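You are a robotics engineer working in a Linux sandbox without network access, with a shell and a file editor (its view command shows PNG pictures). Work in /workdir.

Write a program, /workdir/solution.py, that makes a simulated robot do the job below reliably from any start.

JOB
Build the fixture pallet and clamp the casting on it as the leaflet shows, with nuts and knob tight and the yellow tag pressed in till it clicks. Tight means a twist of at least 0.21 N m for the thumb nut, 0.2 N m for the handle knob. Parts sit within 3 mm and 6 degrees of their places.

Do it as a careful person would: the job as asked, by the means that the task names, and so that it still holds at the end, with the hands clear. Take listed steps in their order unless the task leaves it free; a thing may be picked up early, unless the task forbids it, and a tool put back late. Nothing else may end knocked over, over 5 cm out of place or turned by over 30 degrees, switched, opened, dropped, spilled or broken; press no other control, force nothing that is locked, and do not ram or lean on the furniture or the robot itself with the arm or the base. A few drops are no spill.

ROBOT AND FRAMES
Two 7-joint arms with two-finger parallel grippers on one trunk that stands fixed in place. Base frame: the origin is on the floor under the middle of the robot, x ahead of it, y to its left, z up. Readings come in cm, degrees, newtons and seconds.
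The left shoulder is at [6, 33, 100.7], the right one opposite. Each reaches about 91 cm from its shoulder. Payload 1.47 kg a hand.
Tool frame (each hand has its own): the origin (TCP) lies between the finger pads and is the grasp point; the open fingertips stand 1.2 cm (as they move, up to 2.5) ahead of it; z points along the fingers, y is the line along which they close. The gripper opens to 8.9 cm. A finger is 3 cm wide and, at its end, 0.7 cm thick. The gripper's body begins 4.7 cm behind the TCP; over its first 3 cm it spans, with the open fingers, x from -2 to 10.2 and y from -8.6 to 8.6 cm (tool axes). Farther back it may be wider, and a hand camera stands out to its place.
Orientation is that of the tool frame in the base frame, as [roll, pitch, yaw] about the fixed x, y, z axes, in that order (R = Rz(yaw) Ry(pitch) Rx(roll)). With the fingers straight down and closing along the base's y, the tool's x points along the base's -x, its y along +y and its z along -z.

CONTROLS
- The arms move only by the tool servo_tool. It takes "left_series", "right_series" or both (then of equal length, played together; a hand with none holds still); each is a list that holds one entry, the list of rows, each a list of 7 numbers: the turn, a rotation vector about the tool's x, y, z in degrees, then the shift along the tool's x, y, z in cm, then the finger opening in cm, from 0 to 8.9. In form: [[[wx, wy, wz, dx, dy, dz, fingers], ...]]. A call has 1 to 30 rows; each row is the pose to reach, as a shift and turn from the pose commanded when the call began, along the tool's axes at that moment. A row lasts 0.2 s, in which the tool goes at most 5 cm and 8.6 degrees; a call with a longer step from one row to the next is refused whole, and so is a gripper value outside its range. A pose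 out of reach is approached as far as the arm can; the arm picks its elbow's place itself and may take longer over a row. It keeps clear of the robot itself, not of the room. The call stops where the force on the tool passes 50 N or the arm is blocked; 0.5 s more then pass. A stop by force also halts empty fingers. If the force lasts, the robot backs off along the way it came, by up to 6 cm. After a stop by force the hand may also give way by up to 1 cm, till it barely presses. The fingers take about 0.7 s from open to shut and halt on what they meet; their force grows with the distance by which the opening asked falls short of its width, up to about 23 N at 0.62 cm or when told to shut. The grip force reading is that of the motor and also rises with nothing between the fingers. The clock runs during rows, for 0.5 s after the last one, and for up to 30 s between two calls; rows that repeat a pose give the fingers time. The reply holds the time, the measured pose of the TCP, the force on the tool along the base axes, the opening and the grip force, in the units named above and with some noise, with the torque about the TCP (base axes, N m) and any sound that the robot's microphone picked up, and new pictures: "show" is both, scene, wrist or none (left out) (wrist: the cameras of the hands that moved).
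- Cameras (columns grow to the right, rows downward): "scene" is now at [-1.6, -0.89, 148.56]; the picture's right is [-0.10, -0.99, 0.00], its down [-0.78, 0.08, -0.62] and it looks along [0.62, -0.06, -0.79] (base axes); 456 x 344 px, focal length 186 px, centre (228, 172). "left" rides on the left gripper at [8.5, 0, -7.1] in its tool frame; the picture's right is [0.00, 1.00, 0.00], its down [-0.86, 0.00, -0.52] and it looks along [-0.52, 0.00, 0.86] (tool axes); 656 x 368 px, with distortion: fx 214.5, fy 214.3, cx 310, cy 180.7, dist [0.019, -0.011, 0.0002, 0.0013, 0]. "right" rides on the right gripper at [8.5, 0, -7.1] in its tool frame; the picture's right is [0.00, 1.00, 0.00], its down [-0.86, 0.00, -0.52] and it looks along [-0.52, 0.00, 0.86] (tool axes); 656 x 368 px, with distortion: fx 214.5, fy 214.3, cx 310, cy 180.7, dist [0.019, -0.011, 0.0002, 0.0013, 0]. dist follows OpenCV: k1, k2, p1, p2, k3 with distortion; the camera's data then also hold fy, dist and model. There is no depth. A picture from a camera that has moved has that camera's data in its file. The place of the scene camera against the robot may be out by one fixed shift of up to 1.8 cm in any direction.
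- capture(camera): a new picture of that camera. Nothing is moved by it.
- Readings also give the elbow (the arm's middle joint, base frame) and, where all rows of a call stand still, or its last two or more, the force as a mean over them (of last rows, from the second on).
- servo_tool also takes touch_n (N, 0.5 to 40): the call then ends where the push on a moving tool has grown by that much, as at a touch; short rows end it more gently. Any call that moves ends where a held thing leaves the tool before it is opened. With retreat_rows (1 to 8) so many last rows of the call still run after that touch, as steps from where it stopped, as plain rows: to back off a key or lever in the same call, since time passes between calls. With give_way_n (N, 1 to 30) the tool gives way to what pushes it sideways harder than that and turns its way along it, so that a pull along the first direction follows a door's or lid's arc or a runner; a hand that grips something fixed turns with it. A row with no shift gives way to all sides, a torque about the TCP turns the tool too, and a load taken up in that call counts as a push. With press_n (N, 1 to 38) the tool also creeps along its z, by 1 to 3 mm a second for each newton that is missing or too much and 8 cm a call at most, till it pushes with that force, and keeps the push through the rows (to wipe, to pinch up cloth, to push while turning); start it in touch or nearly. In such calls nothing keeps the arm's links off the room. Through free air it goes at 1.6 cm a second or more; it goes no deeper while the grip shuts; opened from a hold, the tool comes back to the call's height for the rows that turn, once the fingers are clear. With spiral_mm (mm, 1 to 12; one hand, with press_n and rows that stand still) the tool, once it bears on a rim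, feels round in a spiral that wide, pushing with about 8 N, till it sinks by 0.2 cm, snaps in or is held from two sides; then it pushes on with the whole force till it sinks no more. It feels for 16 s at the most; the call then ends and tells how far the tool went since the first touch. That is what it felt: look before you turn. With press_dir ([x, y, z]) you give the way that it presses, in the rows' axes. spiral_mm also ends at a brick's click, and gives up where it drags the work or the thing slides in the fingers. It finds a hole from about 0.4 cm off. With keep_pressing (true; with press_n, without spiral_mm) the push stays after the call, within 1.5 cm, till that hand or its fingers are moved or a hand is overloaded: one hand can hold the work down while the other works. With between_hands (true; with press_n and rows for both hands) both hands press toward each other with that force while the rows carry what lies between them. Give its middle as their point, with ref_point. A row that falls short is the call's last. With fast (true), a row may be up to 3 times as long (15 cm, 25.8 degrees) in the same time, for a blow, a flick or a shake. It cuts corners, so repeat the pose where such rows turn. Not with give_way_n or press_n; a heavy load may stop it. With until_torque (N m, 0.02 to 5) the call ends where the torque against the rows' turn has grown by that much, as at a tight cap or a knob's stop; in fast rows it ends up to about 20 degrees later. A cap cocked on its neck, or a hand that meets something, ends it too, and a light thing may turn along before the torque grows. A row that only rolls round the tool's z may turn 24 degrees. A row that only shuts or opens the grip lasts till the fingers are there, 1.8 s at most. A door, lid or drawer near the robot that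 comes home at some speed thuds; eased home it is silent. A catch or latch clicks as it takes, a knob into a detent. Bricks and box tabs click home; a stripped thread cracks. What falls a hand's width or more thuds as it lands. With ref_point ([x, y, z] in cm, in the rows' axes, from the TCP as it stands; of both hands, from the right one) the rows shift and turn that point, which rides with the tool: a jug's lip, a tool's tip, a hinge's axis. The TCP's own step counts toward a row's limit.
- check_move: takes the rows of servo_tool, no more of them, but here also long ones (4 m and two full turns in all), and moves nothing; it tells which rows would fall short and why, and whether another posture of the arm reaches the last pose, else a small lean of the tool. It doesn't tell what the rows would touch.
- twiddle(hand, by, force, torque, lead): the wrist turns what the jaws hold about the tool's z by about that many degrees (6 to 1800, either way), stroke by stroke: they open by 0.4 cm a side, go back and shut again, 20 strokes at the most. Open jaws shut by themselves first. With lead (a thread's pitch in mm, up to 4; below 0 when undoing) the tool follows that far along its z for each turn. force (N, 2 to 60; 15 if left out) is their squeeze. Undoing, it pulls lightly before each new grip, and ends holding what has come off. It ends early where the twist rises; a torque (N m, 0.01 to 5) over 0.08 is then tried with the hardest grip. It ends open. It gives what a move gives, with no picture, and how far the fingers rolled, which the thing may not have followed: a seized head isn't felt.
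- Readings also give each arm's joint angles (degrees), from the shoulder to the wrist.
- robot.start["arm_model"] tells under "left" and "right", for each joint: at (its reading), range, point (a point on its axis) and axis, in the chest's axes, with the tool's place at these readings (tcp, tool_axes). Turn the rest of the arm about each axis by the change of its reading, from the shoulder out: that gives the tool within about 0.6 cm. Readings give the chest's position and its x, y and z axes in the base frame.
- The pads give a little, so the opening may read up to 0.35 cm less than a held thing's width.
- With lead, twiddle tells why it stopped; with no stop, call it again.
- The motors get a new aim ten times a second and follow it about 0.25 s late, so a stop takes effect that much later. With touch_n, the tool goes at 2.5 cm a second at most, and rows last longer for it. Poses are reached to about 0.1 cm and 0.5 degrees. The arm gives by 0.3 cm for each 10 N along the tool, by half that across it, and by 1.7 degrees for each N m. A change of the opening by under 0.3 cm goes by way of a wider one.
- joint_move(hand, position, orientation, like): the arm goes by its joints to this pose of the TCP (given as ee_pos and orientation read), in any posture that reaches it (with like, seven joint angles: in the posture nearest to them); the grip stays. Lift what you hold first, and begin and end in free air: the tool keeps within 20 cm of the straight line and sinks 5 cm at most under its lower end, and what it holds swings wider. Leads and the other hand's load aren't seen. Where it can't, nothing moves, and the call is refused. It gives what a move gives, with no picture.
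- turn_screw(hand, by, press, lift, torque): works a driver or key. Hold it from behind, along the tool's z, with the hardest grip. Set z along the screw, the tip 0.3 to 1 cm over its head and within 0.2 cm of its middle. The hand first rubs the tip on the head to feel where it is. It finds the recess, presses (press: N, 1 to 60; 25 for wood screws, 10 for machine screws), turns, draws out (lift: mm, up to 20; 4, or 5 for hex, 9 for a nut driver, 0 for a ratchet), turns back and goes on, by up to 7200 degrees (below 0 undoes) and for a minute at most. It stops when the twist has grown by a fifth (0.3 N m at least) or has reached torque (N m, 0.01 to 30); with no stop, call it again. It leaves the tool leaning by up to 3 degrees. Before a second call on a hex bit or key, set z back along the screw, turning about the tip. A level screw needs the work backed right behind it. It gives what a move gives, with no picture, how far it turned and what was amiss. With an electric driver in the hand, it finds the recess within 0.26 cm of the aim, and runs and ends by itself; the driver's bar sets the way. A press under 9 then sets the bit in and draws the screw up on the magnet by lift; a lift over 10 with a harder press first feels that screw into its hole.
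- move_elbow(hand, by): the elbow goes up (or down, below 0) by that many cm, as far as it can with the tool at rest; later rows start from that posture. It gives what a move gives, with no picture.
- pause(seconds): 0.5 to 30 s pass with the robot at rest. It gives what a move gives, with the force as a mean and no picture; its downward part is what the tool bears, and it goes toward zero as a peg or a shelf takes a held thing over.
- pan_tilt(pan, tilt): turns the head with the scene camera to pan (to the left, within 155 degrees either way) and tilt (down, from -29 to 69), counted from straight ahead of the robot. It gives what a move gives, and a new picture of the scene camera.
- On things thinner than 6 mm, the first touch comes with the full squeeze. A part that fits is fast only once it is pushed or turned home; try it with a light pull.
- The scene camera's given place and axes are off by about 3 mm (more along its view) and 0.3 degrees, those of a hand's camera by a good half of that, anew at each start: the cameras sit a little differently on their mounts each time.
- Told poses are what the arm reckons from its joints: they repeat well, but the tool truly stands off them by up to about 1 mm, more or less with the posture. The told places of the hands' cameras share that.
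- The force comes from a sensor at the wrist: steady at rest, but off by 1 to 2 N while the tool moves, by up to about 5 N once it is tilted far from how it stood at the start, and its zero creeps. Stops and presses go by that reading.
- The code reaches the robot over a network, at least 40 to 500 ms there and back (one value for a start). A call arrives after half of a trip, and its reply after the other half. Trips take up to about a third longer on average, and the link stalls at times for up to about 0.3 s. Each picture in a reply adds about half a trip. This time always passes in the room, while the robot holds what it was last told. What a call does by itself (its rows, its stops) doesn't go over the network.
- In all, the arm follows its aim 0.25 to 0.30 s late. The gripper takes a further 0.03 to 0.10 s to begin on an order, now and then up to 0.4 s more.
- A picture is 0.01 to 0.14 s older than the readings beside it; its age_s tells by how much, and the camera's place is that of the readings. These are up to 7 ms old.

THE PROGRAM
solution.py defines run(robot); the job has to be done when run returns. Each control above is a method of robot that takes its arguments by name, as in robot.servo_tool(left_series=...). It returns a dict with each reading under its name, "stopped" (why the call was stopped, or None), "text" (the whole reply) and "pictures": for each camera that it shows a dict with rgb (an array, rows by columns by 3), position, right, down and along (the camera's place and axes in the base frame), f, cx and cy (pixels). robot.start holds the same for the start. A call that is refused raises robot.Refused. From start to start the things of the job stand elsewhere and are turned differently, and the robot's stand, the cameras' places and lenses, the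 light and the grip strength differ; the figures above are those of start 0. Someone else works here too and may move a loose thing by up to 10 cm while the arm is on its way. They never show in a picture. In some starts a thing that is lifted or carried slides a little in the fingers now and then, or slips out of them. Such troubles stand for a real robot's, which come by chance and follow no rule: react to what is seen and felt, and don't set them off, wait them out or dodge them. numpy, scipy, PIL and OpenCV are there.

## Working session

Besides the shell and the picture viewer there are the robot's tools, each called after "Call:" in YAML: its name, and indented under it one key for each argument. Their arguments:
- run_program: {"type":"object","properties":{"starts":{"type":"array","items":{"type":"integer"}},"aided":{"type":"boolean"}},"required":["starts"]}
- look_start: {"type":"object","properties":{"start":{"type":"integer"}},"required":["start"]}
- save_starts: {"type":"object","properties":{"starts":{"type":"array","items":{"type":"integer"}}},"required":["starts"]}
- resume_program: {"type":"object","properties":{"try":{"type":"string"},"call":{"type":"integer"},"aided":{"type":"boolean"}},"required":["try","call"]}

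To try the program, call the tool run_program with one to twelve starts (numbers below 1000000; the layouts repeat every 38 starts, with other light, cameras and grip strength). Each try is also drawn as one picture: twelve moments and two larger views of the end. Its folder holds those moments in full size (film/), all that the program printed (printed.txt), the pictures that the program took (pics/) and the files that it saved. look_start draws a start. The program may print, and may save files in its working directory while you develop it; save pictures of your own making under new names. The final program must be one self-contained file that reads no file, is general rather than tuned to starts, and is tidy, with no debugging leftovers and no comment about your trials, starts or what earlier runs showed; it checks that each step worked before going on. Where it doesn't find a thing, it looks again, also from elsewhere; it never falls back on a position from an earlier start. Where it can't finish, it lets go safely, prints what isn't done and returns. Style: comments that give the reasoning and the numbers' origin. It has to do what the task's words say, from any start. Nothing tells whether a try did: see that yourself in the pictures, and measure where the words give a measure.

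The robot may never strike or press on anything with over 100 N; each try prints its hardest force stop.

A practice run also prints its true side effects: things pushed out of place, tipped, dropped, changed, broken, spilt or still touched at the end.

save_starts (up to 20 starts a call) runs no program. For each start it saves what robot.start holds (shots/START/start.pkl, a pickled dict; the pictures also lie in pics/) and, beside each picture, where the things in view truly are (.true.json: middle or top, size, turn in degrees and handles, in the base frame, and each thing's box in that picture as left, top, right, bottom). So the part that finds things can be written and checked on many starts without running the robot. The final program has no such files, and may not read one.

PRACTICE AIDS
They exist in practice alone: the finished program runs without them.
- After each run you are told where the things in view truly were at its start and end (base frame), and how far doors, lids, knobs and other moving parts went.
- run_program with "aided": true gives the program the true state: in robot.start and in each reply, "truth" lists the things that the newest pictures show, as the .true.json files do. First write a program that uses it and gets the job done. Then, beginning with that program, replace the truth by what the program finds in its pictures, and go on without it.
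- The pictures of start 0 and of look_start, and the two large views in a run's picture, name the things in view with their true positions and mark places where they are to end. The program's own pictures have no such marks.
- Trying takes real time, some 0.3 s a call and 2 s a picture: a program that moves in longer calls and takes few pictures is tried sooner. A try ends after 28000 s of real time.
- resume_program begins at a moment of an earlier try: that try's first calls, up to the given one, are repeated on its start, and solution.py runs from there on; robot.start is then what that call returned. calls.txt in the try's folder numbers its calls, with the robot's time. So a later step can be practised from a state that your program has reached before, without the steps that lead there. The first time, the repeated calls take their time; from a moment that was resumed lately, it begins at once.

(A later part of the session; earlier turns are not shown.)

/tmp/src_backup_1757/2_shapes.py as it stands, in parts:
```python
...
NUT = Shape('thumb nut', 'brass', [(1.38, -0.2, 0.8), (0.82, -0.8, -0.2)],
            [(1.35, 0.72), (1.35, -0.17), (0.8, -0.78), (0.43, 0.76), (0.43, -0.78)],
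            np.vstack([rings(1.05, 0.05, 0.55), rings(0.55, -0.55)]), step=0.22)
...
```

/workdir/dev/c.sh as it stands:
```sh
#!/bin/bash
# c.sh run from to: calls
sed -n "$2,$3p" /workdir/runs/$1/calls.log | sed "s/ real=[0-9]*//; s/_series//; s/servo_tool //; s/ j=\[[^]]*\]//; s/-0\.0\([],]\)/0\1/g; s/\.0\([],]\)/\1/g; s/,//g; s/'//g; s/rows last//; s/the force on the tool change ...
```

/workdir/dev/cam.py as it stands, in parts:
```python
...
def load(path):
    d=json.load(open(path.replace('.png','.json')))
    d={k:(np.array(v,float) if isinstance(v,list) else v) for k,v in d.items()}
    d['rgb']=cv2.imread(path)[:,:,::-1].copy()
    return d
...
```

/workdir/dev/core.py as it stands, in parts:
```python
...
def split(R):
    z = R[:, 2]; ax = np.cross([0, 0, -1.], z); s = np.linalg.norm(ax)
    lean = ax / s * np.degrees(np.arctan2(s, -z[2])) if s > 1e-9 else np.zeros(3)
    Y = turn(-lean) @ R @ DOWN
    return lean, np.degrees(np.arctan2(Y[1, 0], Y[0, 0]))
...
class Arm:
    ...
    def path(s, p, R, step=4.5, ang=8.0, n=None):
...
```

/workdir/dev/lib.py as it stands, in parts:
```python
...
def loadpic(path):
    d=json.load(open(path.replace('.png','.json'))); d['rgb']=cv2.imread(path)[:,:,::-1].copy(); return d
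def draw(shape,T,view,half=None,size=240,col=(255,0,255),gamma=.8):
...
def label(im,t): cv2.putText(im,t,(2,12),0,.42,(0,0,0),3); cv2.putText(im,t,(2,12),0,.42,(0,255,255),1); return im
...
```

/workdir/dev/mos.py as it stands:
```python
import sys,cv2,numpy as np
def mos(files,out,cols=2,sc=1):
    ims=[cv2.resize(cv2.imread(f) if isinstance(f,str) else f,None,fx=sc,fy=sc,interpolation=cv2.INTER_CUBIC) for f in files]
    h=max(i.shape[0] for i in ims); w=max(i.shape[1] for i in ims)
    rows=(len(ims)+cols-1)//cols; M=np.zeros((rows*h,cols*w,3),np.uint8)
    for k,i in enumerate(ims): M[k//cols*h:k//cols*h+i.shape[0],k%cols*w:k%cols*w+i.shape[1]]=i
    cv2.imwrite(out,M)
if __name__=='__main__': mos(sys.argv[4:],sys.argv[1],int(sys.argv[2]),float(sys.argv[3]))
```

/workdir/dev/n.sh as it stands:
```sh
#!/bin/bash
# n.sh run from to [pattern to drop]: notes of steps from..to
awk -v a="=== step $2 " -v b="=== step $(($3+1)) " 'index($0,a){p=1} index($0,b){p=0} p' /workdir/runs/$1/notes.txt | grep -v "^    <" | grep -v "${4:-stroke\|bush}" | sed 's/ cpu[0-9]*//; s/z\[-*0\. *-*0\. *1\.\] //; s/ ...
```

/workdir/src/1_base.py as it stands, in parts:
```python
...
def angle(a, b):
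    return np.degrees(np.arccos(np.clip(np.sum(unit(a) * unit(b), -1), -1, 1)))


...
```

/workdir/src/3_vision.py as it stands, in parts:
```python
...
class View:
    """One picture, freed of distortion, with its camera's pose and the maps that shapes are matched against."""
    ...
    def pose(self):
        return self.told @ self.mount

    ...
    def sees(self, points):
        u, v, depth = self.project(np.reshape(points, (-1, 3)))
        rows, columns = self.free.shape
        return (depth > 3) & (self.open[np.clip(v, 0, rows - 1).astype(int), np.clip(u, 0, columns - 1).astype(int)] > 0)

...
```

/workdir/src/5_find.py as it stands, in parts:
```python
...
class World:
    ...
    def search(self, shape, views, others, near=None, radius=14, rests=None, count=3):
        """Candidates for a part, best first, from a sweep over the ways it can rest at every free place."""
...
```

```bash
cd /workdir; dev/n.sh 018_start4 5 6; dev/n.sh 018_start4 11 11;  dev/n.sh 018_start4 15 15; dev/n.sh 018_start4 18 19 | head -50
```

```text
[82 223s] === step 5 datum ball real 264
[82 223s] plan <datum ball [ 81.86 -19.83 76.7 ] yaw 0 m0.63> right cost 4.5 True lean 45->45 w 1.8 hold [-0.4 0 1.4] goal [73.7 4.43 78.8 ]
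[84 232s] snap15 datum ball look 0.23 was 0.63 [ 0.07 -0.1 0 ] TRUE[-0.13 0.13 0 ] tilt 0/0
[85 236s] second look <datum ball [ 81.86 -19.85 76.7 ] yaw 0 m0.43>
[85 236s] snap16 datum ball second 0.43 TRUE[-0.06 0.05 0 ] tilt 0/0
[85 236s] snap17 datum ball second 0.43 TRUE[-0.06 0.05 0 ] tilt 0/0
[85 236s] plan <datum ball [ 81.86 -19.85 76.7 ] yaw 0 m0.43> right cost 4.4 True lean 45->45 w 1.8 hold [-0.4 0 1.4] goal [73.7 4.43 78.8 ]
[86 242s] snap18 datum ball look 0.26 was 0.43 [ 0.05 -0.06 0 ] TRUE[-0.11 0.11 0 ] tilt 0/0
[86 242s] plan <datum ball [ 81.91 -19.91 76.7 ] yaw 0 m0.43> right cost 4.0 True lean 45->45 w 1.8 hold [-0.4 0 1.4] goal [73.7 4.43 78.8 ]
[89 248s] gripped 1.81 [-0.02 0.01 0.02] [-0.06 0 -0.14]
[91 255s] snap19 datum ball hold 0.15 other 0.32 [ 0.49 0 -0.69] -18 px 20 TRUE[-0.09 0 -1.45] tilt 0/0
[93 260s] insert left 1.44 of 1.10 [-0.03 0.02] [-0.2 1.4 2.1]
[95 278s] spiral False left 1.46 [-0.03 -0.12] [1.1 3.1 1.2]
[95 278s] MISHAP the datum ball does not go in
[99 285s] snap20 datum ball hold 0.15 other 0.10 [-0.19 0 -2. ] 3 px 7 TRUE[ 0 0.2 -1.45] tilt 5/0
[106 294s] plan <datum ball [ 55.94 -12.12 78.3 ] z[ 0 0 1.] yaw -104 m0.43> left cost 3.1 True lean 15->15 w 1.8 hold [-0.78 0 1.18] goal [73.7 4.43 78.8 ]
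[108 303s] snap21 datum ball look 0.68 was 0.43 [0.16 0.26 0 ] TRUE[-0.1 0.06 0 ] tilt 0/0
[108 303s] plan <datum ball [ 56.1 -11.86 78.3 ] z[ 0 0 1.] yaw -104 m0.43> left cost 2.8 True lean 15->15 w 1.8 hold [-0.78 0 1.18] goal [73.7 4.43 78.8 ]
[112 310s] gripped 1.81 [-0.1 0.06 0.01] [ 0.04 -0.15 -0.07]
[114 315s] snap22 datum ball hold 0.34 other 0.33 [ 0.13 0 -0.29] 4 px 3 TRUE[-0.15 0.01 0.02] tilt 1/0
[116 320s] insert left 0.01 of 1.10 [-0.02 -0.02] [-0.1 -0.1 -0.6]
[119 324s] snap23 datum ball seated 0.56 [-0.1 0.06 -0.16] 0.0 felt True TRUE[0 -0.08 0.17] tilt 0/0
[119 324s] === step 6 centre pillar real 375
[121 330s] unwound right [ 11.6 -33.5 -25.5 125.3 -13.6 85.6 -8.9]
[121 330s] plan <centre pillar [ 50.23 -36.18 76.3 ] yaw 0 m0.95> right cost 1.7 True lean 30->30 w 3.55 hold [0 0 1.42] goal [63.09 11.01 79.5 ]
[123 338s] snap24 centre pillar look 0.92 was 0.95 [-0.17 0 0 ] TRUE[ 0.04 -0.02 0 ] tilt 0/0
[123 338s] plan <centre pillar [ 50.06 -36.18 76.3 ] yaw 0 m0.95> right cost 1.4 True lean 30->30 w 3.55 hold [0 0 1.42] goal [63.09 11.01 79.5 ]
[127 346s] gripped 3.49 [-0.08 0.03 -0.02] [-0.2 -0.3 0.35]
[130 355s] snap25 centre pillar hold 0.64 other 0.89 [ 0.35 0 -0.15] 5 px 5 TRUE[-0.18 0.04 0.01] tilt 0/0
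[130 355s] slide
[138 370s] insert left -0.05 of 8.45 [ 0.38 -0.1 ] [-4.7 -0.1 0 ]
[141 374s] snap26 centre pillar seated 0.51 [-0.05 0.12 0.22] 0.0 felt True TRUE[-0.04 -0.13 -0.22] tilt 0/0
[291 721s] === step 11 sleeve real 1151
[291 721s] plan <sleeve [ 71.12 -28.96 80.05] yaw 0 m0.64> right cost 4.7 True lean 45->45 w 1.8 hold [-1.2 0 2.75] goal [72.57 18.58 81.65]
[294 738s] snap39 sleeve look 0.66 was 0.64 [0.05 0.02 0 ] TRUE[-0.17 -0.06 0.05] tilt 0/0
[294 738s] plan <sleeve [ 71.17 -28.94 80.05] yaw 0 m0.64> right cost 4.2 True lean 45->45 w 1.8 hold [-1.2 0 2.75] goal [72.57 18.58 81.65]
[298 746s] gripped 1.81 [-0.06 -0.05 0.03] [ 0.04 0 -0.14]
[300 751s] snap40 sleeve hold 0.73 other 0.63 [ 0.01 0 -0.06] -1 px 1 TRUE[-0.14 -0.01 -0.05] tilt 2/2
[303 754s] MISHAP the right arm does not get there
[307 761s] snap41 sleeve hold 0.70 other 0.72 [-0.02 0 -0.23] -0 px 1 TRUE[-0.11 0.05 0.01] tilt 2/2
[316 776s] unwound left [-11.3 -29.9 -9.1 125.8 -4.3 83.7 -18.9]
[318 783s] unwound right [ 11.8 -33.6 -25.4 125.4 -13.8 85.7 -9. ]
[318 783s] plan <sleeve [ 69.24 -13.64 80.07] z[ 0.02 -0.01 1. ] yaw 141 m0.64> left cost 2.9 True lean 28->30 w 1.8 hold [0 0 2.75] goal [72.57 18.58 81.65]
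[319 788s] snap42 sleeve look 0.81 was 0.64 [-0.22 0.13 0 ] TRUE[-0.02 0.01 0.03] tilt 0/2
[319 788s] plan <sleeve [ 69.02 -13.51 80.07] z[ 0.02 -0.01 1. ] yaw 141 m0.64> left cost 2.4 True lean 28->30 w 1.8 hold [0 0 2.75] goal [72.57 18.58 81.65]
[323 796s] gripped 1.81 [-0.02 0.03 -0.03] [ 0.01 0.28 -0.4 ]
[325 801s] snap43 sleeve hold 0.75 other 0.73 [-0.05 0 -0.2 ] 2 px 3 TRUE[ 0.01 -0.04 0.03] tilt 2/0
[328 812s] insert left 0.00 of 11.55 [-0.07 0.11] [ 0.1 -0.4 0.1]
[331 816s] snap44 sleeve seated 0.58 [ 0.09 -0.03 0.72] 0.0 felt True TRUE[-0.17 0.05 -0.67] tilt 0/0
[332 820s] snap45 sleeve seated 0.58 [ 0 0.07 -0.12] 0.0 felt True TRUE[-0.08 -0.04 0.17] tilt 0/0
[383 963s] === step 15 finger real 1517
[383 963s] plan <finger [ 55.87 -28.1 76.1 ] yaw -1 m0.74> right cost 1.3 True lean 0->0 w 1.8 hold [ 0 0 2.2] goal [54.46 4.13 86.6 ]
[385 972s] snap60 finger look 0.77 was 0.74 [-0.03 -0.02 0 ] TRUE[-0.04 0.02 0 ] tilt 0/0 yaw -0
[385 972s] plan <finger [ 55.84 -28.12 76.1 ] yaw -1 m0.74> right cost 1.2 True lean 0->0 w 1.8 hold [ 0 0 2.2] goal [54.46 4.13 86.6 ]
[389 978s] gripped 1.81 [ 0.11 -0.01 0.03] [-0.1 0.1 -0.11]
[391 983s] snap61 finger hold 0.49 other 0.33 [-0.21 0 0.3 ] 6 px 4 TRUE[-0.04 0.02 0.07] tilt 0/0 yaw -0
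[393 989s] insert left 0.03 of 2.65 [-0.03 0.01] [-0.3 1.5 -1. ]
[396 993s] snap62 finger seated 0.60 [-0.05 -0.07 -0.12] 0.5 felt True TRUE[-0.01 0.04 0.12] tilt 0/0 yaw -0
[422 1052s] === step 18 nut real 1623
[422 1052s] plan <nut [ 74.3 -34.12 74.8 ] yaw 0 m0.69> right cost 4.9 False lean 15->15 w 2.75 hold [-1.08 0 2.06] goal [44.07 -0.22 74.8 ]
[423 1061s] snap69 nut look 0.81 was 0.69 [-0.02 -0.11 0 ] TRUE[-0.08 0.03 0 ] tilt 0/0
[423 1061s] plan <nut [ 74.28 -34.23 74.8 ] yaw 0 m0.69> right cost 4.6 False lean 15->15 w 2.75 hold [-1.08 0 2.06] goal [44.07 -0.22 74.8 ]
[426 1067s] gripped 2.75 [ 0.03 -0.04 -0.01] [ 0.17 -0.2 0.1 ]
[428 1074s] snap70 nut hold 0.62 other 0.62 [ 0.15 0 -0.17] -1 px 1 TRUE[-0.13 0.09 0 ] tilt 0/0
[434 1083s] plan <nut [44.07 -0.19 74.8 ] yaw 120 m0.69> left cost 1.8 True lean 15->15 w 2.75 hold [-0.08 0 2.26] goal [72.57 18.58 88.4 ]
[436 1091s] snap71 nut look 0.74 was 0.69 [-0.02 -0.01 0 ] TRUE[-0.05 0.1 0 ] tilt 0/0
[436 1091s] plan <nut [44.05 -0.2 74.8 ] yaw 120 m0.69> left cost 1.3 True lean 15->15 w 2.75 hold [-0.08 0 2.26] goal [72.57 18.58 88.4 ]
[440 1098s] gripped 2.75 [0.02 0.02 0.03] [ 0.05 0 0.19]
[442 1103s] snap72 nut hold 0.44 other 0.42 [ 0.06 0 -0.21] -6 px 3 TRUE[0.03 0.09 0.03] tilt 0/0
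[445 1110s] insert left 0.79 of 1.15 [-0.01 0.02] [0.1 0.1 0.4]
[449 1116s] thread turned 130 rise 0.00 [-3. -0.2 -5.5]
[451 1118s] screwing left 270 0.00
[488 1194s] slow +8 True twist -0.06 [ 0.3 0.2 -0.1] [-0.01 0.02 -0.06]
[489 1195s] slow +2 True twist -0.02 [ 0.5 -0.1 -0.1] [ 0.02 0 -0.02]
[492 1198s] === step 19 nut real 2033
[494 1204s] unwound left [-11.1 -29.8 -9.3 125.7 -4.4 83.9 -18.6]
[494 1204s] plan <nut [ 75.68 -22.85 75.3 ] z[0.87 0.06 0.48] yaw 4 m0.36> right cost 7.3 False lean 14->15 w 2.75 hold [-1.29 0 2.05] goal [ 60.37 -12.13 76.98]
[495 1210s] snap73 nut look 0.57 was 0.36 [-0.04 -0.1 0 ] TRUE[-0.05 0.05 0 ] tilt 62/61
[496 1215s] second look <nut [ 75.66 -22.9 75.3 ] z[0.87 0.07 0.48] yaw 5 m0.50>
[496 1215s] snap74 nut second 0.50 TRUE[-0.06 0 0 ] tilt 62/61
[496 1215s] snap75 nut second 0.50 TRUE[-0.06 0 0 ] tilt 62/61
[496 1215s] plan <nut [ 75.66 -22.9 75.3 ] z[0.87 0.07 0.48] yaw 5 m0.50> right cost 7.5 False lean 14->15 w 2.75 hold [-1.29 0 2.05] goal [ 60.37 -12.13 76.98]
[497 1222s] snap76 nut look 0.56 was 0.50 [ 0.01 -0.07 0 ] TRUE[-0.07 0.06 0 ] tilt 62/61
[497 1222s] plan <nut [ 75.67 -22.96 75.3 ] z[0.87 0.13 0.48] yaw 8 m0.50> right cost 7.1 False lean 14->15 w 2.75 hold [-1.29 0 2.05] goal [ 60.37 -12.13 76.98]
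[500 1229s] gripped 2.73 [-0.02 -0.03 0.07] [-0.09 0.1 -0.05]
[502 1233s] MISHAP the right hand was stopped on its way
[507 1239s] seek <nut [ 79.53 -25.34 74.8 ] yaw 0 m0.66>
[507 1239s] plan <nut [ 79.53 -25.34 74.8 ] yaw 0 m0.66> right cost 1.0 True lean 15->15 w 2.75 hold [-0.08 0 2.26] goal [53.6 3.44 88.4 ]
[508 1242s] snap77 nut look 0.65 was 0.66 [ 0.03 -0.07 0 ] TRUE[-0.16 0.01 0 ] tilt 180/0
[508 1242s] plan <nut [ 79.56 -25.41 74.8 ] yaw 0 m0.66> right cost 0.9 True lean 15->15 w 2.75 hold [-0.08 0 2.26] goal [53.6 3.44 88.4 ]
[512 1248s] gripped 2.75 [-0.02 0.02 -0.06] [ 0.1 -0.1 0 ]
[514 1255s] snap78 nut hold 0.34 other 0.41 [ 1.92 0.01 -3.14] -22 px 11 TRUE[-0.03 -0.03 -0.02] tilt 180/0
[517 1261s] insert left 0.78 of 1.15 [-0.07 0.02] [-0.8 0.9 -0.3]
[522 1270s] thread turned 200 rise 0.46 [ 0 0.5 -1.6]
[534 1294s] thread turned 200 rise 0.17 [-0.2 -1.2 -2.4]
[546 1321s] thread turned 200 rise 0.02 [ 3. 0.1 -2.5]
[548 1323s] screwing right 300 0.00
[552 1335s] MISHAP the nut is not on its stud
[560 1346s] snap79 nut seated 0.47 [-0.18 0.08 -0.38] 0.0 felt False TRUE[-0.02 -0.13 0.38] tilt 180/0
[562 1354s] snap80 nut seated 0.48 [-0.16 0.04 -0.51] 0.0 felt False TRUE[-0.04 -0.08 0.51] tilt 180/0
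[562 1354s] screwing right 300 0.00
[566 1366s] MISHAP the nut is not on its stud
[584 1410s] survey again rack (array([ 59.11, -18.51, 74.8 ]), np.float64(0.10121763202692978)) leaflet [91.87 15.15 87.77]
[586 1416s] snap81 nut seated 0.49 [-0.13 0.17 -0.19] 0.0 felt False TRUE[-0.07 -0.22 0.2 ] tilt 180/0
[587 1421s] snap82 nut seated 0.51 [-0.05 -0.03 -0.5 ] 0.0 felt False TRUE[-0.15 -0.02 0.5 ] tilt 180/0
[587 1421s] screwing right 300 0.00
[660 1580s] MISHAP the nut does not get tight
[665 1587s] snap83 nut seated 0.45 [-0.09 0.04 -0.45] 0.0 felt False TRUE[-0.11 -0.08 0.45] tilt 180/0
```

```bash
cd /workdir; sed -n '299,303p' runs/018_start4/calls.log | cut -c1-520; echo; sed -n '181,185p' runs/018_start21/calls.log | cut -c1-520; echo;  sed -n '94p' runs/018_start4/calls.log | cut -c330-900; sed -n '88p' runs/018_start0/calls.log | cut -c330-900
```

```text
299 t=747.5 real=1185 servo_tool {'right_series': '6rows last [0.0, -0.0, -0.0, 2.82, -0.0, -2.83, 0.0]'} p=[70.63, -29.93, 86.79] o=[-179.9, -45.0, 59.9] F=[0.3, 1.1, 0.6] T=[-0.24, 0.11, -0.03] gap=1.81 j=[119.9, -59.2, -113.6, 102.5, -16.4, 30.9, -63.8] TRUE[-0.02 -0.09 -0.08] tilt 0/0 
300 t=751.4 real=1192 servo_tool {'right_series': '19rows last [-31.85, 0.03, 31.75, 38.74, -23.41, 20.9, 0.0]', 'show': 'wrist'} p=[71.36, 11.45, 97.61] o=[179.8, -43.4, 21.2] F=[-0.5, 1.4, 0.7] T=[-0.19, 0.12, -0.11] gap=1.81 j=[175.3, -75.7, -90.0, 71.9, -109.7, 65.6, 52.8] TRUE[-0.14 -0.04 -0.06] tilt 2/2 right hand out of reach, approached as far as the arm can: row 15 (row 15: joint 1 at its end (1 is at the shoulder); short by 1.4 cm and 1.0 degrees)
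301 t=752.4 real=1194 servo_tool {'right_series': '6rows last [-4.12, 1.59, 4.45, 1.88, -6.34, 1.75, 0.0]'} p=[71.41, 11.39, 97.63] o=[179.7, -43.4, 21.3] F=[0.3, 0.5, 0.7] T=[-0.12, 0.17, -0.02] gap=1.81 j=[175.2, -75.6, -90.2, 71.9, -109.6, 65.4, 52.6] TRUE[-0.13  0.01 -0.02] tilt 2/2 right hand out of reach, approached as far as the arm can: row 1 (row 1: joint 1 at its end (1 is at the shoulder); short by 0.6 cm and 0.0 degrees)
302 t=753.2 real=1195 servo_tool {'right_series': '6rows last [-4.09, 1.59, 4.52, 1.85, -6.41, 1.75, 0.0]'} p=[71.41, 11.41, 97.6] o=[179.7, -43.4, 20.9] F=[0.1, 0.6, 0.5] T=[-0.12, 0.13, -0.04] gap=1.81 j=[175.4, -75.5, -90.3, 71.8, -109.7, 65.7, 53.2] TRUE[-0.18 -0.01 -0.11] tilt 2/2 right hand out of reach, approached as far as the arm can: row 1 (row 1: joint 1 at its end (1 is at the shoulder); short by 0.6 cm and 0.0 degrees)
303 t=754.0 real=1197 servo_tool {'right_series': '6rows last [-3.81, 1.59, 4.23, 1.84, -6.41, 1.69, 0.0]'} p=[71.41, 11.41, 97.61] o=[179.7, -43.4, 20.9] F=[0.2, 0.4, 0.5] T=[-0.11, 0.14, -0.02] gap=1.81 j=[175.4, -75.5, -90.3, 71.8, -109.7, 65.7, 53.2] TRUE[-0.19 -0.01 -0.11] tilt 2/2 right hand out of reach, approached as far as the arm can: row 1 (row 1: joint 1 at its end (1 is at the shoulder); short by 0.6 cm and 0.0 degrees)

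181 t=459.7 real=562 servo_tool {'right_series': '3rows last [-0.0, 0.0, 0.0, 0.0, 0.0, -1.5, 0.0]'} p=[55.8, -27.47, 80.16] o=[179.9, -0.1, 0.4] F=[0.1, 0.1, -0.9] T=[-0.02, 0.01, 0.0] gap=2.8 j=[127.8, -40.2, -116.2, 118.0, -47.1, 52.4, 37.8]  
182 t=464.7 real=570 servo_tool {'right_series': '24rows last [0.27, 0.1, -119.6, -2.48, -38.59, -12.17, 0.0]', 'show': 'wrist'} p=[53.38, 7.33, 91.78] o=[180.0, 0.0, 108.1] F=[0.0, 0.0, -0.9] T=[-0.01, 0.01, 0.0] gap=2.8 j=[175.4, -68.5, -91.3, 76.1, -68.8, 93.9, -36.2]  right hand out of reach, approached as far as the arm can: row 20 (row 20: joint 1 at its end (1 is at the shoulder); short by 0.4 cm and 1.0 degrees)
183 t=465.7 real=571 servo_tool {'right_series': '5rows last [0.01, 0.1, -11.9, 3.72, 0.85, 0.0, 0.0]'} p=[53.5, 7.3, 91.78] o=[-180.0, -0.1, 108.5] F=[-0.1, 0.2, -0.8] T=[-0.03, -0.02, 0.02] gap=2.8 j=[175.4, -67.4, -92.7, 76.0, -67.4, 92.8, -37.1]  right hand out of reach, approached as far as the arm can: row 1 (row 1: joint 1 at its end (1 is at the shoulder); short by 0.4 cm and 1.0 degrees)
184 t=466.7 real=573 servo_tool {'right_series': '5rows last [0.02, 0.0, -11.5, 3.78, 0.77, 0.01, 0.0]'} p=[53.48, 7.41, 91.85] o=[179.9, -0.3, 108.6] F=[-0.5, 0.8, -0.9] T=[-0.09, -0.06, 0.0] gap=2.8 j=[175.4, -67.5, -92.6, 76.0, -67.4, 92.7, -37.0]  right hand out of reach, approached as far as the arm can: row 1 (row 1: joint 1 at its end (1 is at the shoulder); short by 0.4 cm and 1.0 degrees)
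185 t=467.6 real=574 servo_tool {'right_series': '5rows last [0.14, -0.19, -11.4, 3.67, 0.76, 0.09, 0.0]'} p=[53.49, 7.37, 91.82] o=[179.8, -0.5, 108.5] F=[-0.1, 0.2, -1.1] T=[-0.03, -0.01, 0.01] gap=2.8 j=[175.1, -67.5, -92.4, 76.3, -67.4, 92.4, -37.0]  right hand out of reach, approached as far as the arm can: row 1 (row 1: joint 1 at its end (1 is at the shoulder); short by 0.4 cm and 1.0 degrees)

, -9.9, 29.8, -63.0] TRUE[-1.06 -0.04  1.01] tilt 2/1 the right tool went since the first touch: [-0.03, -0.13, 0.01]
, -29.6, 51.1, 112.3]  the right tool went since the first touch: [0.32, -0.04, 0.0]
```

```bash
cd /workdir; dev/n.sh 018_start21 4 4 stroke; dev/c.sh 018_start21 89 104 250; dev/n.sh 018_start36 4 4 stroke
```

```text
[82 259s] === step 4 tag real 316
[82 259s] plan <tag [51.01 -3.04 74.85] yaw 0 m0.77> right cost 2.0 True lean 0->0 w 2.4 hold [1. 0 2.49] goal [42.61 17.36 77.46]
[84 268s] snap20 tag look 0.72 was 0.77 [-0.06 0.03 0 ] 
[84 268s] plan <tag [50.96 -3. 74.85] yaw 0 m0.77> right cost 1.5 True lean 0->0 w 2.4 hold [1. 0 2.49] goal [42.61 17.36 77.46]
[87 274s] gripped 2.39 [0 0.01 0.03] [-0.1 0.2 -0.2]
[89 280s] snap21 tag hold 0.60 other 0.63 [ 0.25 0 -0.34] -6 px 3 
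[91 284s] insert left -0.05 of 0.60 [-0.04 0.04] [-1.5 -0.2 0.9]
[94 288s] press 10 []
[98 293s] press 20 []
[102 298s] press 30 []
[104 300s] MISHAP the tag does not click
[108 308s] snap22 tag hold 0.74 other 0.75 [ 0.2 0 -0.18] 4 px 3 
[115 319s] plan <tag [ 56.12 -10.41 76.45] yaw 150 m0.77> right cost 1.2 True lean 0->0 w 2.4 hold [0 0 2.49] goal [42.61 17.36 77.46]
[116 320s] snap23 tag look 0.71 was 0.77 [0.03 0.02 0 ] 
[116 320s] plan <tag [ 56.15 -10.39 76.45] yaw 150 m0.77> right cost 1.2 True lean 0->0 w 2.4 hold [0 0 2.49] goal [42.61 17.36 77.46]
[119 326s] gripped 2.37 [-0.02 0 -0.01] [ 0.2 -0.2 -0.1]
[121 332s] snap24 tag hold 0.40 other 0.43 [ 0.36 0 -0.36] -5 px 2 
[124 338s] insert left -0.04 of 0.60 [-0.02 -0.02] [-0.3 0.8 0.1]
[126 341s] press 10 []
[131 347s] press 20 ['snap']
[134 351s] snap25 tag seated 0.43 [ 0.14 -0.1 0.35] 0.0 felt True 
89 t=279.7 {right: 19 [-0.3 -0.05 -60.2 -19.8 9.28 -5.15 0] show: wrist} p=[41.7 17.81 84.13] o=[180 0.1 -29.8] F=[0 0.4 0] T=[-0.05 0.01 0] gap=2.37  
90 t=280.8 {right: 1 [0 -0.1 0.2 0 -0.06 0 0]} p=[41.71 17.81 84.13] o=[180 0.1 -29.8] F=[-0.1 0.4 0.1] T=[-0.07 -0.02 0.01] gap=2.37  
91 t=284.5 {right: 15 [0 0 0 0.01 0 4.13 0] touch_n: 5} p=[41.7 17.9 79.98] o=[179.8 0.5 -30.3] F=[-1.5 -0.2 0.9] T=[-0.1 0.03 -0.01] gap=2.37  
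92 t=285.7 {right: 5 [0 0 0 0 0 1.6 0] touch_n: 10} p=[41.71 17.87 79.92] o=[179.8 0.5 -30.3] F=[-0.7 0 0.5] T=[-0.09 -0.02 -0.01] gap=2.37  STOP 3: touch; the commanded pose now lies on the rows line as far along as the tool got
93 t=286.9 {right: 4 [0 0 0 -0.03 -0.05 1.5 0] touch_n: 10} p=[41.7 17.9 79.98] o=[179.8 0.5 -30.3] F=[-1 -0.3 2] T=[-0.12 -0.03 -0.01] gap=2.37  STOP 3: touch; the commanded pose now lies on the rows line as far along as the tool got
94 t=288.1 {right: 1 [0 0 0 0 0 0 3.09]} p=[41.7 17.89 79.87] o=[179.8 0.4 -30.3] F=[-0.2 0.3 0.4] T=[-0.07 -0.05 0] gap=3.04  
95 t=289.0 {right: 1 [0 0 0 0 0 -0.15 3.09]} p=[41.71 17.9 79.98] o=[179.8 0.4 -30.3] F=[-0.3 0.3 0.4] T=[-0.05 -0.04 0] gap=3.04  
96 t=290.1 {right: 1 [0 0 0 0 0 0 0]} p=[41.7 17.89 79.98] o=[179.8 0.5 -30.3] F=[-0.5 -0.1 0.2] T=[-0.07 -0.02 0] gap=2.37  
97 t=291.6 {right: 5 [0 0 0 0 0 1.65 0] touch_n: 20} p=[41.69 17.9 79.96] o=[180 0.2 -30.5] F=[-0.7 -0.5 2] T=[-0.09 -0.02 -0.01] gap=2.37  STOP 4: touch; the commanded pose now lies on the rows line as far along as the tool got
98 t=292.7 {right: 1 [0 0 0 0 0 0 3.09]} p=[41.7 17.9 79.86] o=[-180 0.2 -30] F=[-0.4 0.8 0.5] T=[-0.08 -0.04 0] gap=3.04  
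99 t=293.6 {right: 1 [0 0 0 0 0 -0.15 3.09]} p=[41.82 17.86 79.97] o=[-180 0.2 -30] F=[-0.1 0.3 0.2] T=[-0.05 -0.02 0] gap=3.04  
100 t=294.8 {right: 1 [0 0 0 0 0 0 0]} p=[41.7 17.85 79.96] o=[-180 0.1 -30] F=[0.3 0 0] T=[-0.12 0.01 0] gap=2.37  
101 t=296.7 {right: 5 [0 0 0 0 0 1.74 0] touch_n: 30} p=[41.72 17.85 79.94] o=[-179.9 0.2 -30] F=[-0.5 -1.7 1.8] T=[-0.11 0 -0.01] gap=2.37  STOP 5: touch; the commanded pose now lies on the rows line as far along as the tool got
102 t=297.8 {right: 1 [0 0 0 0 0 0 3.09]} p=[41.7 17.94 79.86] o=[-180 0.1 -30] F=[-0.2 0.5 0.5] T=[-0.03 -0.02 0.01] gap=3.08  
103 t=298.7 {right: 1 [0 0 0 0 0 -0.15 3.09]} p=[41.72 17.92 79.94] o=[179.9 0.1 -30] F=[0 0.2 -0.1] T=[-0.04 0 0] gap=3.04  
104 t=299.8 {right: 1 [0 0 0 0 0 0 0]} p=[41.71 17.9 79.95] o=[179.9 0.1 -30.1] F=[-0.7 -0.7 0.1] T=[-0.1 -0.02 -0.01] gap=2.37  
[62 190s] === step 4 tag real 224
[62 190s] plan <tag [ 76.36 -17.73 74.85] yaw 0 m0.73> right cost 2.6 True lean 15->15 w 2.4 hold [-1.08 0 2.48] goal [42.62 17.15 77.43]
[64 199s] snap13 tag look 0.75 was 0.73 [-0.15 -0.04 0 ] 
[64 199s] plan <tag [ 76.21 -17.77 74.85] yaw 0 m0.73> right cost 2.3 True lean 15->15 w 2.4 hold [-1.08 0 2.48] goal [42.62 17.15 77.43]
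[67 204s] gripped 2.37 [ 0 -0.02 0 ] [-0.13 -0.1 0.1 ]
[69 211s] snap14 tag hold 0.46 other 0.48 [ 0.25 0 -0.25] -7 px 3 
[71 216s] insert left 0.00 of 0.60 [-0.02 0.05] [-0.5 -0.1 1.6]
[73 218s] press 10 []
[78 225s] press 20 []
[82 230s] press 30 ['snap']
[85 234s] snap15 tag seated 0.71 [ 0.11 -0.07 0.43] 0.0 felt True 
```

```bash
cd /workdir; cat > dev/j.py <<'EOF'
import re,sys,numpy as np
for run in sys.argv[1:]:
  for side in ('right','left'):
    last=None; out=[]
    for l in open(f'/workdir/runs/{run}/calls.log'):
        if f"'{side}_series'" not in l and f"'hand': '{side}'" not in l: continue
        if "'left_series'" in l and "'right_series'" in l: continue
        p=np.array(eval(re.search(r' p=(\[[^]]*\])',l).group(1))); j=eval(re.search(r' j=(\[[^]]*\])',l).group(1))
        if last is None or np.linalg.norm((p-last)[:2])>8 or 'joint_move' in l:
            out.append(f"{'JM' if 'joint_move' in l else ''}({p[0]:.0f},{p[1]:.0f}):{j[0]:.0f},{j[1]:.0f},{j[2]:.0f}"); last=p
    print(run,side,' '.join(out))
EOF
python dev/j.py 018_start21 018_start4 | cut -c1-1500
```

```text
018_start21 right (36,-46):9,-33,-24 (70,-21):22,34,-10 (60,7):22,37,17 (70,-1):18,46,10 (45,15):60,35,-6 (69,-4):23,40,3 (44,-21):35,5,-12 (46,0):31,22,-14 (42,18):77,40,-30 (55,-10):57,29,-36 (42,17):75,40,-28 (36,-46):53,-55,-45 (56,-28):123,-35,-108 (53,7):175,-68,-91 (56,-10):144,-73,-94 (36,-46):65,-65,-46 JM(36,-46):12,-33,-25 (56,-10):28,21,-5 (53,11):32,39,17 (36,-46):25,-38,-34 (60,-21):30,17,-11 (61,18):36,38,12 (61,-28):17,22,-12 (43,2):31,8,14 (36,-46):-3,-31,-15 (55,-34):13,13,-15 (45,-2):46,7,-7 (36,-46):38,-45,-40
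018_start21 left (31,-5):54,6,3 (60,15):28,26,-10 (36,46):6,-32,-21 (71,12):24,43,-3 (64,4):3,36,25 (43,-12):29,31,25 (53,11):-7,14,34 (37,29):-16,-23,24 (53,11):-9,13,37 (36,46):-46,-31,17 (38,12):-18,-2,57 (54,57):-47,22,23 (38,11):-34,-20,67 (44,-3):43,40,11 (38,-17):56,43,14 (36,46):25,-38,-34 (57,46):26,23,-44 (56,21):40,15,-37 (39,-17):81,34,-30 (60,16):31,20,-16 (51,-14):54,42,-11 (44,4):74,4,-38 (38,-29):79,44,-25 (63,19):31,34,-31 (38,-22):77,40,-23 (43,-1):46,6,-3 (31,-17):55,24,10 (62,18):50,28,-44 (36,46):7,-33,-22
018_start4 right (36,-46):9,-34,-24 (58,-37):14,29,-23 (56,10):33,30,12 (60,-9):37,23,-14 (63,-29):39,33,-42 (57,2):41,29,-9 (36,-46):12,-34,-26 (81,-19):29,50,-20 (73,4):-10,67,52 (56,-13):-56,50,69 (36,-46):-149,40,143 JM(36,-46):12,-34,-26 (51,-36):13,29,-24 (60,2):37,30,0 (62,11):43,42,2 (36,-46):5,-32,-21 (63,-24):14,20,2 (63,10):0,46,45 (36,-46):31,-40,-37 (71,-30):120,-60,-114 (71,11):175,-76,-90 (68,-13):158,-70,-100 (36,-46):85,-83,-41 JM(36,-46):12,-34,-25 (70,-22):20,42,-14 (52,3):45,23,-9 (36,-46):-6,-30,-13 (56,-28):5,13,0 (54,4):26,29,16 (36,-46):-5,-30,-14 (48,-29):4,-1,2 (53,3):31,26,9 (74,-35):4,43,-2 (44,-1):36,22,10 (36,-46):22,-37,-32 (76,-23):26,47,-25 (54,3):27,25,6 (36,-46):-14,-29,-8 (53,4):16,28,28
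018_start4 left (67,-1):38,41,-9 (70,15):32,38,-17 (41,9):53,0,-13 (70,7):30,40,-10 (36,46):12,-34,-26 (58,-1):36,35,-2 (52,18):36,14,-19 (36,46):36,-42,-40 (56,-12):58,40,-19 (74,4):26,52,-6 (36,46):10,-33,-24 (48,30):18,-0,-14 (63,11):18,29,3 (36,46):12,-34,-25 (63,11):23,31,-3 (58,51):-25,33,10 (48,11):-1,16,36 (50,55):-36,12,9 (48,11):-6,10,35 (37,44):-139,44,140 JM(36,46):-11,-30,-9 (68,-13):29,50,11 (72,20):-24,31,38 (36,46):-51,-32,21 (66,43):-35,36,33 (60,21):-36,17,48 (51,-5):14,50,45 (72,17):-2,35,18 (36,46):-25,-29,1 (47,-22):30,48,39 (72,19):-26,45,54 (36,46):-74,-39,35 (44,-1):-68,-82,83 (72,18):-122,-69,91 (36,46):-100,-55,45 JM(36,46):-11,-30,-9
```

```bash
cd /workdir; python - <<'EOF'
import cv2,glob,numpy as np
ims=[cv2.resize(cv2.imread(glob.glob(f'shots/{n}/pics/*scene.png')[0]),None,fx=1,fy=1) for n in (2,5,7,13,21,30)]
cv2.imwrite('/tmp/a.png',np.vstack([np.hstack(ims[:3]),np.hstack(ims[3:])]))
EOF
```

```text
(no output)
```

View /tmp/a.png

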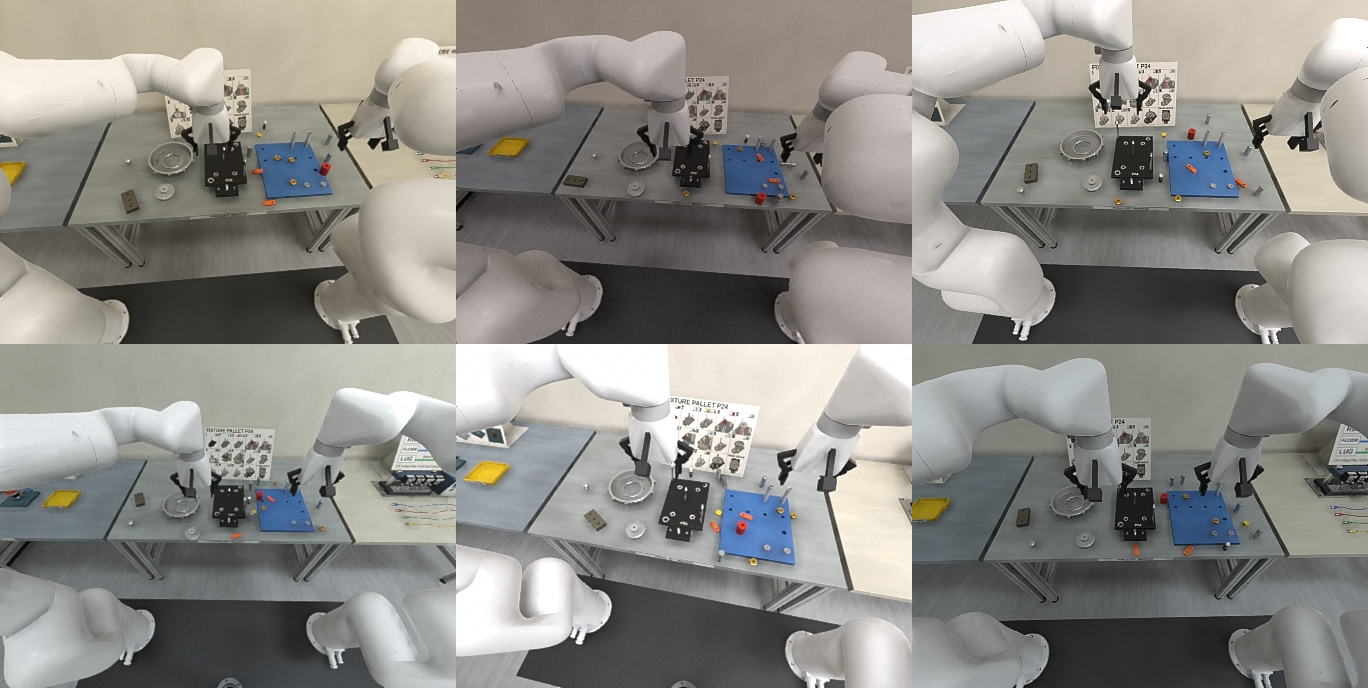

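```bash
cd /workdir; dev/c.sh 018_start21 123 131 250; echo; dev/c.sh 018_start36 71 82 250; echo; dev/c.sh 018_start4 74 80 250; grep -h "heard" runs/01[0-7]*/calls.log | grep -i "snap\|pop" | cut -c1-420 | sed 's/ j=\[[^]]*\]//' | head
```

```text
123 t=336.8 {right: 15 [0 0 0 -0.01 -0.02 4.23 0] touch_n: 5} p=[42.64 17.38 80.35] o=[179.7 -0.2 -29.8] F=[-0.8 0.1 0.9] T=[-0.1 0.01 0.01] gap=2.37  STOP 15: touch; the commanded pose now lies on the rows line as far along as the tool got
124 t=338.3 {right: 4 [0 0 0 -0.03 0.04 0.45 0] touch_n: 5} p=[42.6 17.33 79.95] o=[179.7 -0.2 -29.8] F=[-0.3 0.8 0.1] T=[-0.1 -0.02 0.01] gap=2.37  
125 t=339.6 {right: 4 [0 0 0 -0.01 -0.01 1.5 0] touch_n: 10} p=[42.6 17.37 79.93] o=[179.7 -0.2 -29.8] F=[-0.6 0 0.7] T=[-0.08 0 0] gap=2.37  STOP 3: touch; the commanded pose now lies on the rows line as far along as the tool got
126 t=340.6 {right: 1 [0 0 0 0 0 0 3.07]} p=[42.6 17.37 79.93] o=[179.7 -0.2 -29.8] F=[0 0.3 0.1] T=[-0.05 0 0] gap=3.04  
127 t=341.5 {right: 1 [0 0 0 0 0 -0.15 3.07]} p=[42.63 17.38 80.03] o=[179.7 -0.2 -29.8] F=[0 0.5 0] T=[-0.08 0 0] gap=3.04  
128 t=342.6 {right: 1 [0 0 0 0 0 0 0]} p=[42.62 17.38 80.03] o=[179.7 -0.2 -29.8] F=[-0.2 0.1 0.3] T=[-0.06 0.01 0] gap=2.37  
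129 t=344.1 {right: 5 [0 0 0 -0.01 -0.01 1.59 0] touch_n: 20} p=[42.55 17.36 79.93] o=[179.7 -0.2 -29.8] F=[-0.5 0 1] T=[-0.1 0.01 0] gap=2.37  heard: snap | STOP 4: touch; the commanded pose now lies on the rows line as far along as the tool got
130 t=345.6 {right: 4 [0 0 0 -0.07 0.05 1.49 0] touch_n: 20} p=[42.55 17.36 79.93] o=[179.7 -0.2 -29.8] F=[-0.1 0.1 0.3] T=[-0.08 0 -0.01] gap=2.37  STOP 4: touch; the commanded pose now lies on the rows line as far along as the tool got
131 t=346.6 {right: 1 [0 0 0 0 0 0 3.07]} p=[42.55 17.24 79.93] o=[179.7 -0.2 -29.8] F=[0.1 0.6 0.1] T=[-0.09 0.01 0] gap=3.04  

71 t=215.9 {right: 15 [0 0 0 -1.07 0 4.03 0] touch_n: 5} p=[42.96 16.98 79.98] o=[-179.8 -15.3 -29.7] F=[-0.5 -0.1 1.6] T=[0 0 0.01] gap=2.37  
72 t=217.2 {right: 4 [0 0 0 -0.39 0 1.45 0] touch_n: 10} p=[42.93 16.98 79.97] o=[-179.9 -15.3 -29.7] F=[-0.4 -0.4 1.2] T=[0.02 0.04 0.01] gap=2.37  STOP 3: touch; the commanded pose now lies on the rows line as far along as the tool got
73 t=218.3 {right: 1 [0 0 0 0 0 0 3.07]} p=[42.94 16.98 79.96] o=[-179.9 -15.3 -29.7] F=[-0.1 -0.1 0.3] T=[0.02 0.01 0.01] gap=3.04  
74 t=219.3 {right: 1 [0 0 0 0.04 0 -0.14 3.07]} p=[42.93 16.97 80.09] o=[-179.9 -15.3 -29.7] F=[0.4 0.1 0.1] T=[0 0.07 -0.02] gap=3.04  
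75 t=220.4 {right: 1 [0 0 0 0 0 0 0]} p=[42.93 16.97 80.09] o=[-179.9 -15.3 -29.7] F=[0.3 0 0.1] T=[0.01 0.06 -0.02] gap=2.37  
76 t=222.0 {right: 4 [0 0 0 -0.39 0 1.45 0] touch_n: 20} p=[42.98 16.98 79.99] o=[-180 -15 -29.6] F=[-0.2 -0.5 0.7] T=[-0.04 0.02 0] gap=2.37  STOP 4: touch; the commanded pose now lies on the rows line as far along as the tool got
77 t=223.5 {right: 4 [0 0 0 -0.33 0.05 1.45 0] touch_n: 20} p=[42.95 16.94 79.97] o=[180 -14.8 -29.6] F=[-0.7 0.3 0.8] T=[0 -0.03 0.01] gap=2.37  STOP 4: touch; the commanded pose now lies on the rows line as far along as the tool got
78 t=224.6 {right: 1 [0 0 0 0 0 0 3.07]} p=[42.97 16.92 79.96] o=[179.8 -15.5 -30] F=[0 -0.3 0] T=[0.06 0.02 0.01] gap=3.04  
79 t=225.6 {right: 1 [0 0 0 0.04 0 -0.14 3.07]} p=[42.99 16.93 80.08] o=[179.8 -15.5 -30] F=[0.2 -0.2 -0.4] T=[0.02 0.03 0] gap=3.04  
80 t=226.7 {right: 1 [0 0 0 0 0 0 0]} p=[42.98 16.93 80.08] o=[179.8 -15.5 -30] F=[0.2 0 -0.2] T=[0 0.04 0] gap=2.37  
81 t=228.6 {right: 5 [0 0 0 -0.41 0 1.56 0] touch_n: 30} p=[42.98 16.96 80.08] o=[179.9 -15.3 -30] F=[-0.8 -0.7 0.7] T=[0.05 -0.02 0.02] gap=2.37  heard: snap | STOP 5: touch; the commanded pose now lies on the rows line as far along as the tool got
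82 t=230.1 {right: 1 [0 0 0 0 0 0 3.07]} p=[42.87 16.98 80.1] o=[179.9 -15.3 -30] F=[-0.2 0 0.1] T=[0.01 -0.01 0.01] gap=3.04  

74 t=211.7 {left: 29 [-0.33 -0.21 -119.8 -10.02 -17.62 -5.14 0] show: wrist} p=[52.48 18.19 84.11] o=[179.7 0.3 104.8] F=[0.2 0 -0.2] T=[-0.02 0.04 -0.01] gap=2.35  
75 t=212.7 {left: 1 [0.3 0.2 -0.2 0.04 -0.01 0 0]} p=[52.5 18.19 84.11] o=[-179.8 0.2 104.8] F=[0.4 -0.1 -0.2] T=[0 0.07 -0.01] gap=2.35  
76 t=216.4 {left: 15 [0 0 0 0.01 0.01 4.1 0] touch_n: 5} p=[52.45 18.24 80.05] o=[-179.8 0.2 104.8] F=[0 -0.3 -0.1] T=[0.03 0.01 0] gap=2.35  
77 t=217.5 {left: 4 [0 0 0 0.01 0.01 1.5 0] touch_n: 10} p=[52.42 18.23 79.9] o=[-179.6 0.3 104.8] F=[0.4 -0.1 0.4] T=[-0.07 0.15 0.01] gap=2.35  heard: snap | STOP 2: touch; the commanded pose now lies on the rows line as far along as the tool got
78 t=218.6 {left: 4 [0 0 0 0.06 -0.06 1.44 0] touch_n: 10} p=[52.41 18.22 79.89] o=[-180 -0.1 104.8] F=[0.1 -0.1 -0.5] T=[-0.06 0.05 -0.01] gap=2.35  STOP 3: touch; the commanded pose now lies on the rows line as far along as the tool got
79 t=219.7 {left: 1 [0 0 0 0 0 0 3.05]} p=[52.42 18.33 79.89] o=[179.9 -0.1 104.8] F=[0.1 -0.1 0] T=[0 0.02 -0.01] gap=3.09  
80 t=220.7 {left: 1 [0 0 0 0 0 0 3.89]} p=[52.42 18.32 79.89] o=[179.9 -0.1 104.8] F=[0.1 -0.2 0] T=[0.01 0.03 -0.01] gap=3.89 
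133 t=353.9 real=405 servo_tool {'right_series': '1rows last [-0.0, -0.0, 0.0, 0.0, -0.0, 0.0, 0.0]', 'touch_n': 35} p=[42.53, 12.38, 79.78] o=[-180.0, -5.0, 120.0] F=[-8.5, -7.6, 23.0] T=[-0.56, -0.03, 0.0] gap=2.42 heard: snap
134 t=356.0 real=408 servo_tool {'right_series': '1rows last [-0.0, -0.0, 0.0, 0.0, -0.0, 0.0, 3.22]'} p=[42.5, 12.36, 79.83] o=[-180.0, -5.0, 120.1] F=[0.4, 0.1, 0.1] T=[-0.02, 0.06, 0.01] gap=3.25 heard: pop
228 t=483.4 real=550 servo_tool {'right_series': '9rows last [-0.0, 0.0, -0.0, -0.0, 0.0, 1.3, 0.0]', 'touch_n': 15} p=[47.63, 7.15, 79.77] o=[179.9, 0.2, -45.1] F=[0.8, 0.8, 0.7] T=[0.06, 0.17, 0.02] gap=2.39 heard: snap | stopped in row 8 (right hand): the force on the tool changed by as much as was asked; the commanded pose now lies on the row's line, as far along as 
152 t=336.9 real=525 servo_tool {'right_series': '2rows last [0.0, 0.0, -0.0, -0.0, 0.0, 0.0, 0.0]', 'press_n': 6, 'spiral_mm': 3, 'press_dir': [-0.003490651415223733, -0.00523593193213636, 0.9999801999887292]} p=[47.5, 12.16, 79.7] o=[-180.0, 0.2, -59.9] F=[2.4, 2.0, 1.0] T=[-0.24, 0.06, -0.01] gap=2.35  the right tool went since the first touch: [0.02, -0.05, -0.05] | he
153 t=338.3 real=529 servo_tool {'right_series': '3rows last [0.0, -0.0, -0.0, -0.0, 0.0, -0.3, 0.0]', 'touch_n': 4} p=[47.47, 12.14, 79.93] o=[-179.8, 0.4, -59.9] F=[1.8, 1.4, -0.5] T=[-0.05, 0.01, -0.01] gap=2.35  heard: pop
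152 t=392.7 real=589 servo_tool {'right_series': '3rows last [-0.0, 0.0, 0.0, 0.0, 0.0, -0.3, 0.0]', 'touch_n': 4} p=[47.55, 7.14, 79.72] o=[179.8, -0.1, -59.8] F=[0.7, -0.2, -0.3] T=[0.1, 0.16, 0.0] gap=2.39 TRUE[ 0.12 -0.04 -0.05] tilt 0/0 heard: snap | stopped in row 3 (right hand): the force on the tool changed by as much as was asked; the commanded pose now lies on 
153 t=394.5 real=591 servo_tool {'right_series': '4rows last [0.0, -0.0, -0.0, 0.0, 0.0, -1.38, 0.0]'} p=[47.52, 7.14, 81.04] o=[179.9, -0.1, -59.9] F=[0.3, -0.7, -0.2] T=[0.11, 0.04, 0.0] gap=2.39 TRUE[-0.01 -0.02 -0.13] tilt 0/0 heard: pop
157 t=403.8 real=605 servo_tool {'right_series': '3rows last [-0.0, 0.0, 0.0, 0.0, 0.0, -0.3, 0.0]', 'touch_n': 4} p=[47.56, 7.16, 79.72] o=[179.8, -0.1, -59.8] F=[1.3, -0.4, -0.1] T=[0.12, 0.15, 0.02] gap=2.39 TRUE[-0.01  0.02 -0.05] tilt 0/0 heard: snap | stopped in row 3 (right hand): the force on the tool changed by as much as was asked; the commanded pose now lies o
158 t=405.7 real=609 servo_tool {'right_series': '4rows last [0.0, -0.0, -0.0, 0.0, 0.0, -1.38, 0.0]'} p=[47.51, 7.18, 81.13] o=[179.9, -0.2, -59.8] F=[0.2, -0.5, -0.1] T=[0.09, 0.04, -0.01] gap=2.39 TRUE[ 0.03 -0.01 -0.14] tilt 0/0 heard: pop
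```

```bash
cd /workdir; ls runs/018_start0/pics | tail -n +38 | grep png | head -20 | tr '\n' ' '; cat > dev/t27.py <<'EOF'
"""crops of a place in a run's pictures: run:x,y,z:from:to"""
from lib import *
def views_of(run,a,b):
    st=pickle.load(open(sorted(glob.glob(f'/workdir/runs/{run}/state*.pkl'))[0],'rb')); out=[]
    for f in sorted(glob.glob(f'/workdir/runs/{run}/pics/*.png')):
        k,s=os.path.basename(f)[:-4].split('_')
        if s!='scene' and a<=int(k)<=b:
            v=View(loadpic(f),st['arms'][s][0],8.9); v.told[:3,3]-=st['arms'][s][1]; v.name=k+s[0]; out.append(v)
    return out
if __name__=='__main__':
    ims=[]
    for a in sys.argv[1:]:
        run,c,i,j=a.split(':'); c=np.array([float(x) for x in c.split(',')])
        for v in views_of(run,int(i),int(j)):
            if v.sees(c)[0] and np.linalg.norm(v.eye-c)<42: ims.append(label(draw(NUT,pose(c),v,size=160,col=None),f'{v.name} {np.linalg.norm(v.eye-c):.0f} {angle(v.eye-c,Z):.0f}'))
    mos(ims,'/tmp/v.png',9)
EOF
cd dev; ls ../runs/018_start4/pics | grep -c png; python t27.py 018_start0:86.5,-33.37,74.85:0:100 018_start0:84.9,-29.8,74.85:0:0; grep -n "show\|capture" ../runs/018_start0/calls.log | cut -d' ' -f1 | tr '\n' ' '
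```

```text
014_left.png 014_right.png 016_left.png 016_right.png 020_right.png 028_right.png 036_right.png 037_right.png 045_right.png 052_right.png 053_right.png 060_right.png 070_right.png 071_right.png 079_right.png 087_right.png 088_right.png 090_right.png 097_right.png 102_right.png 131
3:3 4:4 5:5 6:6 7:7 8:8 9:9 10:10 11:11 13:13 19:19 25:25 26:26 32:32 37:37 38:38 43:43 51:51 52:52 58:58 65:65 66:66 67:67 73:73 78:78 79:79 84:84 93:93 101:101 112:112 113:113 114:114 115:115 116:116 117:117 118:118 119:119 120:120 
```

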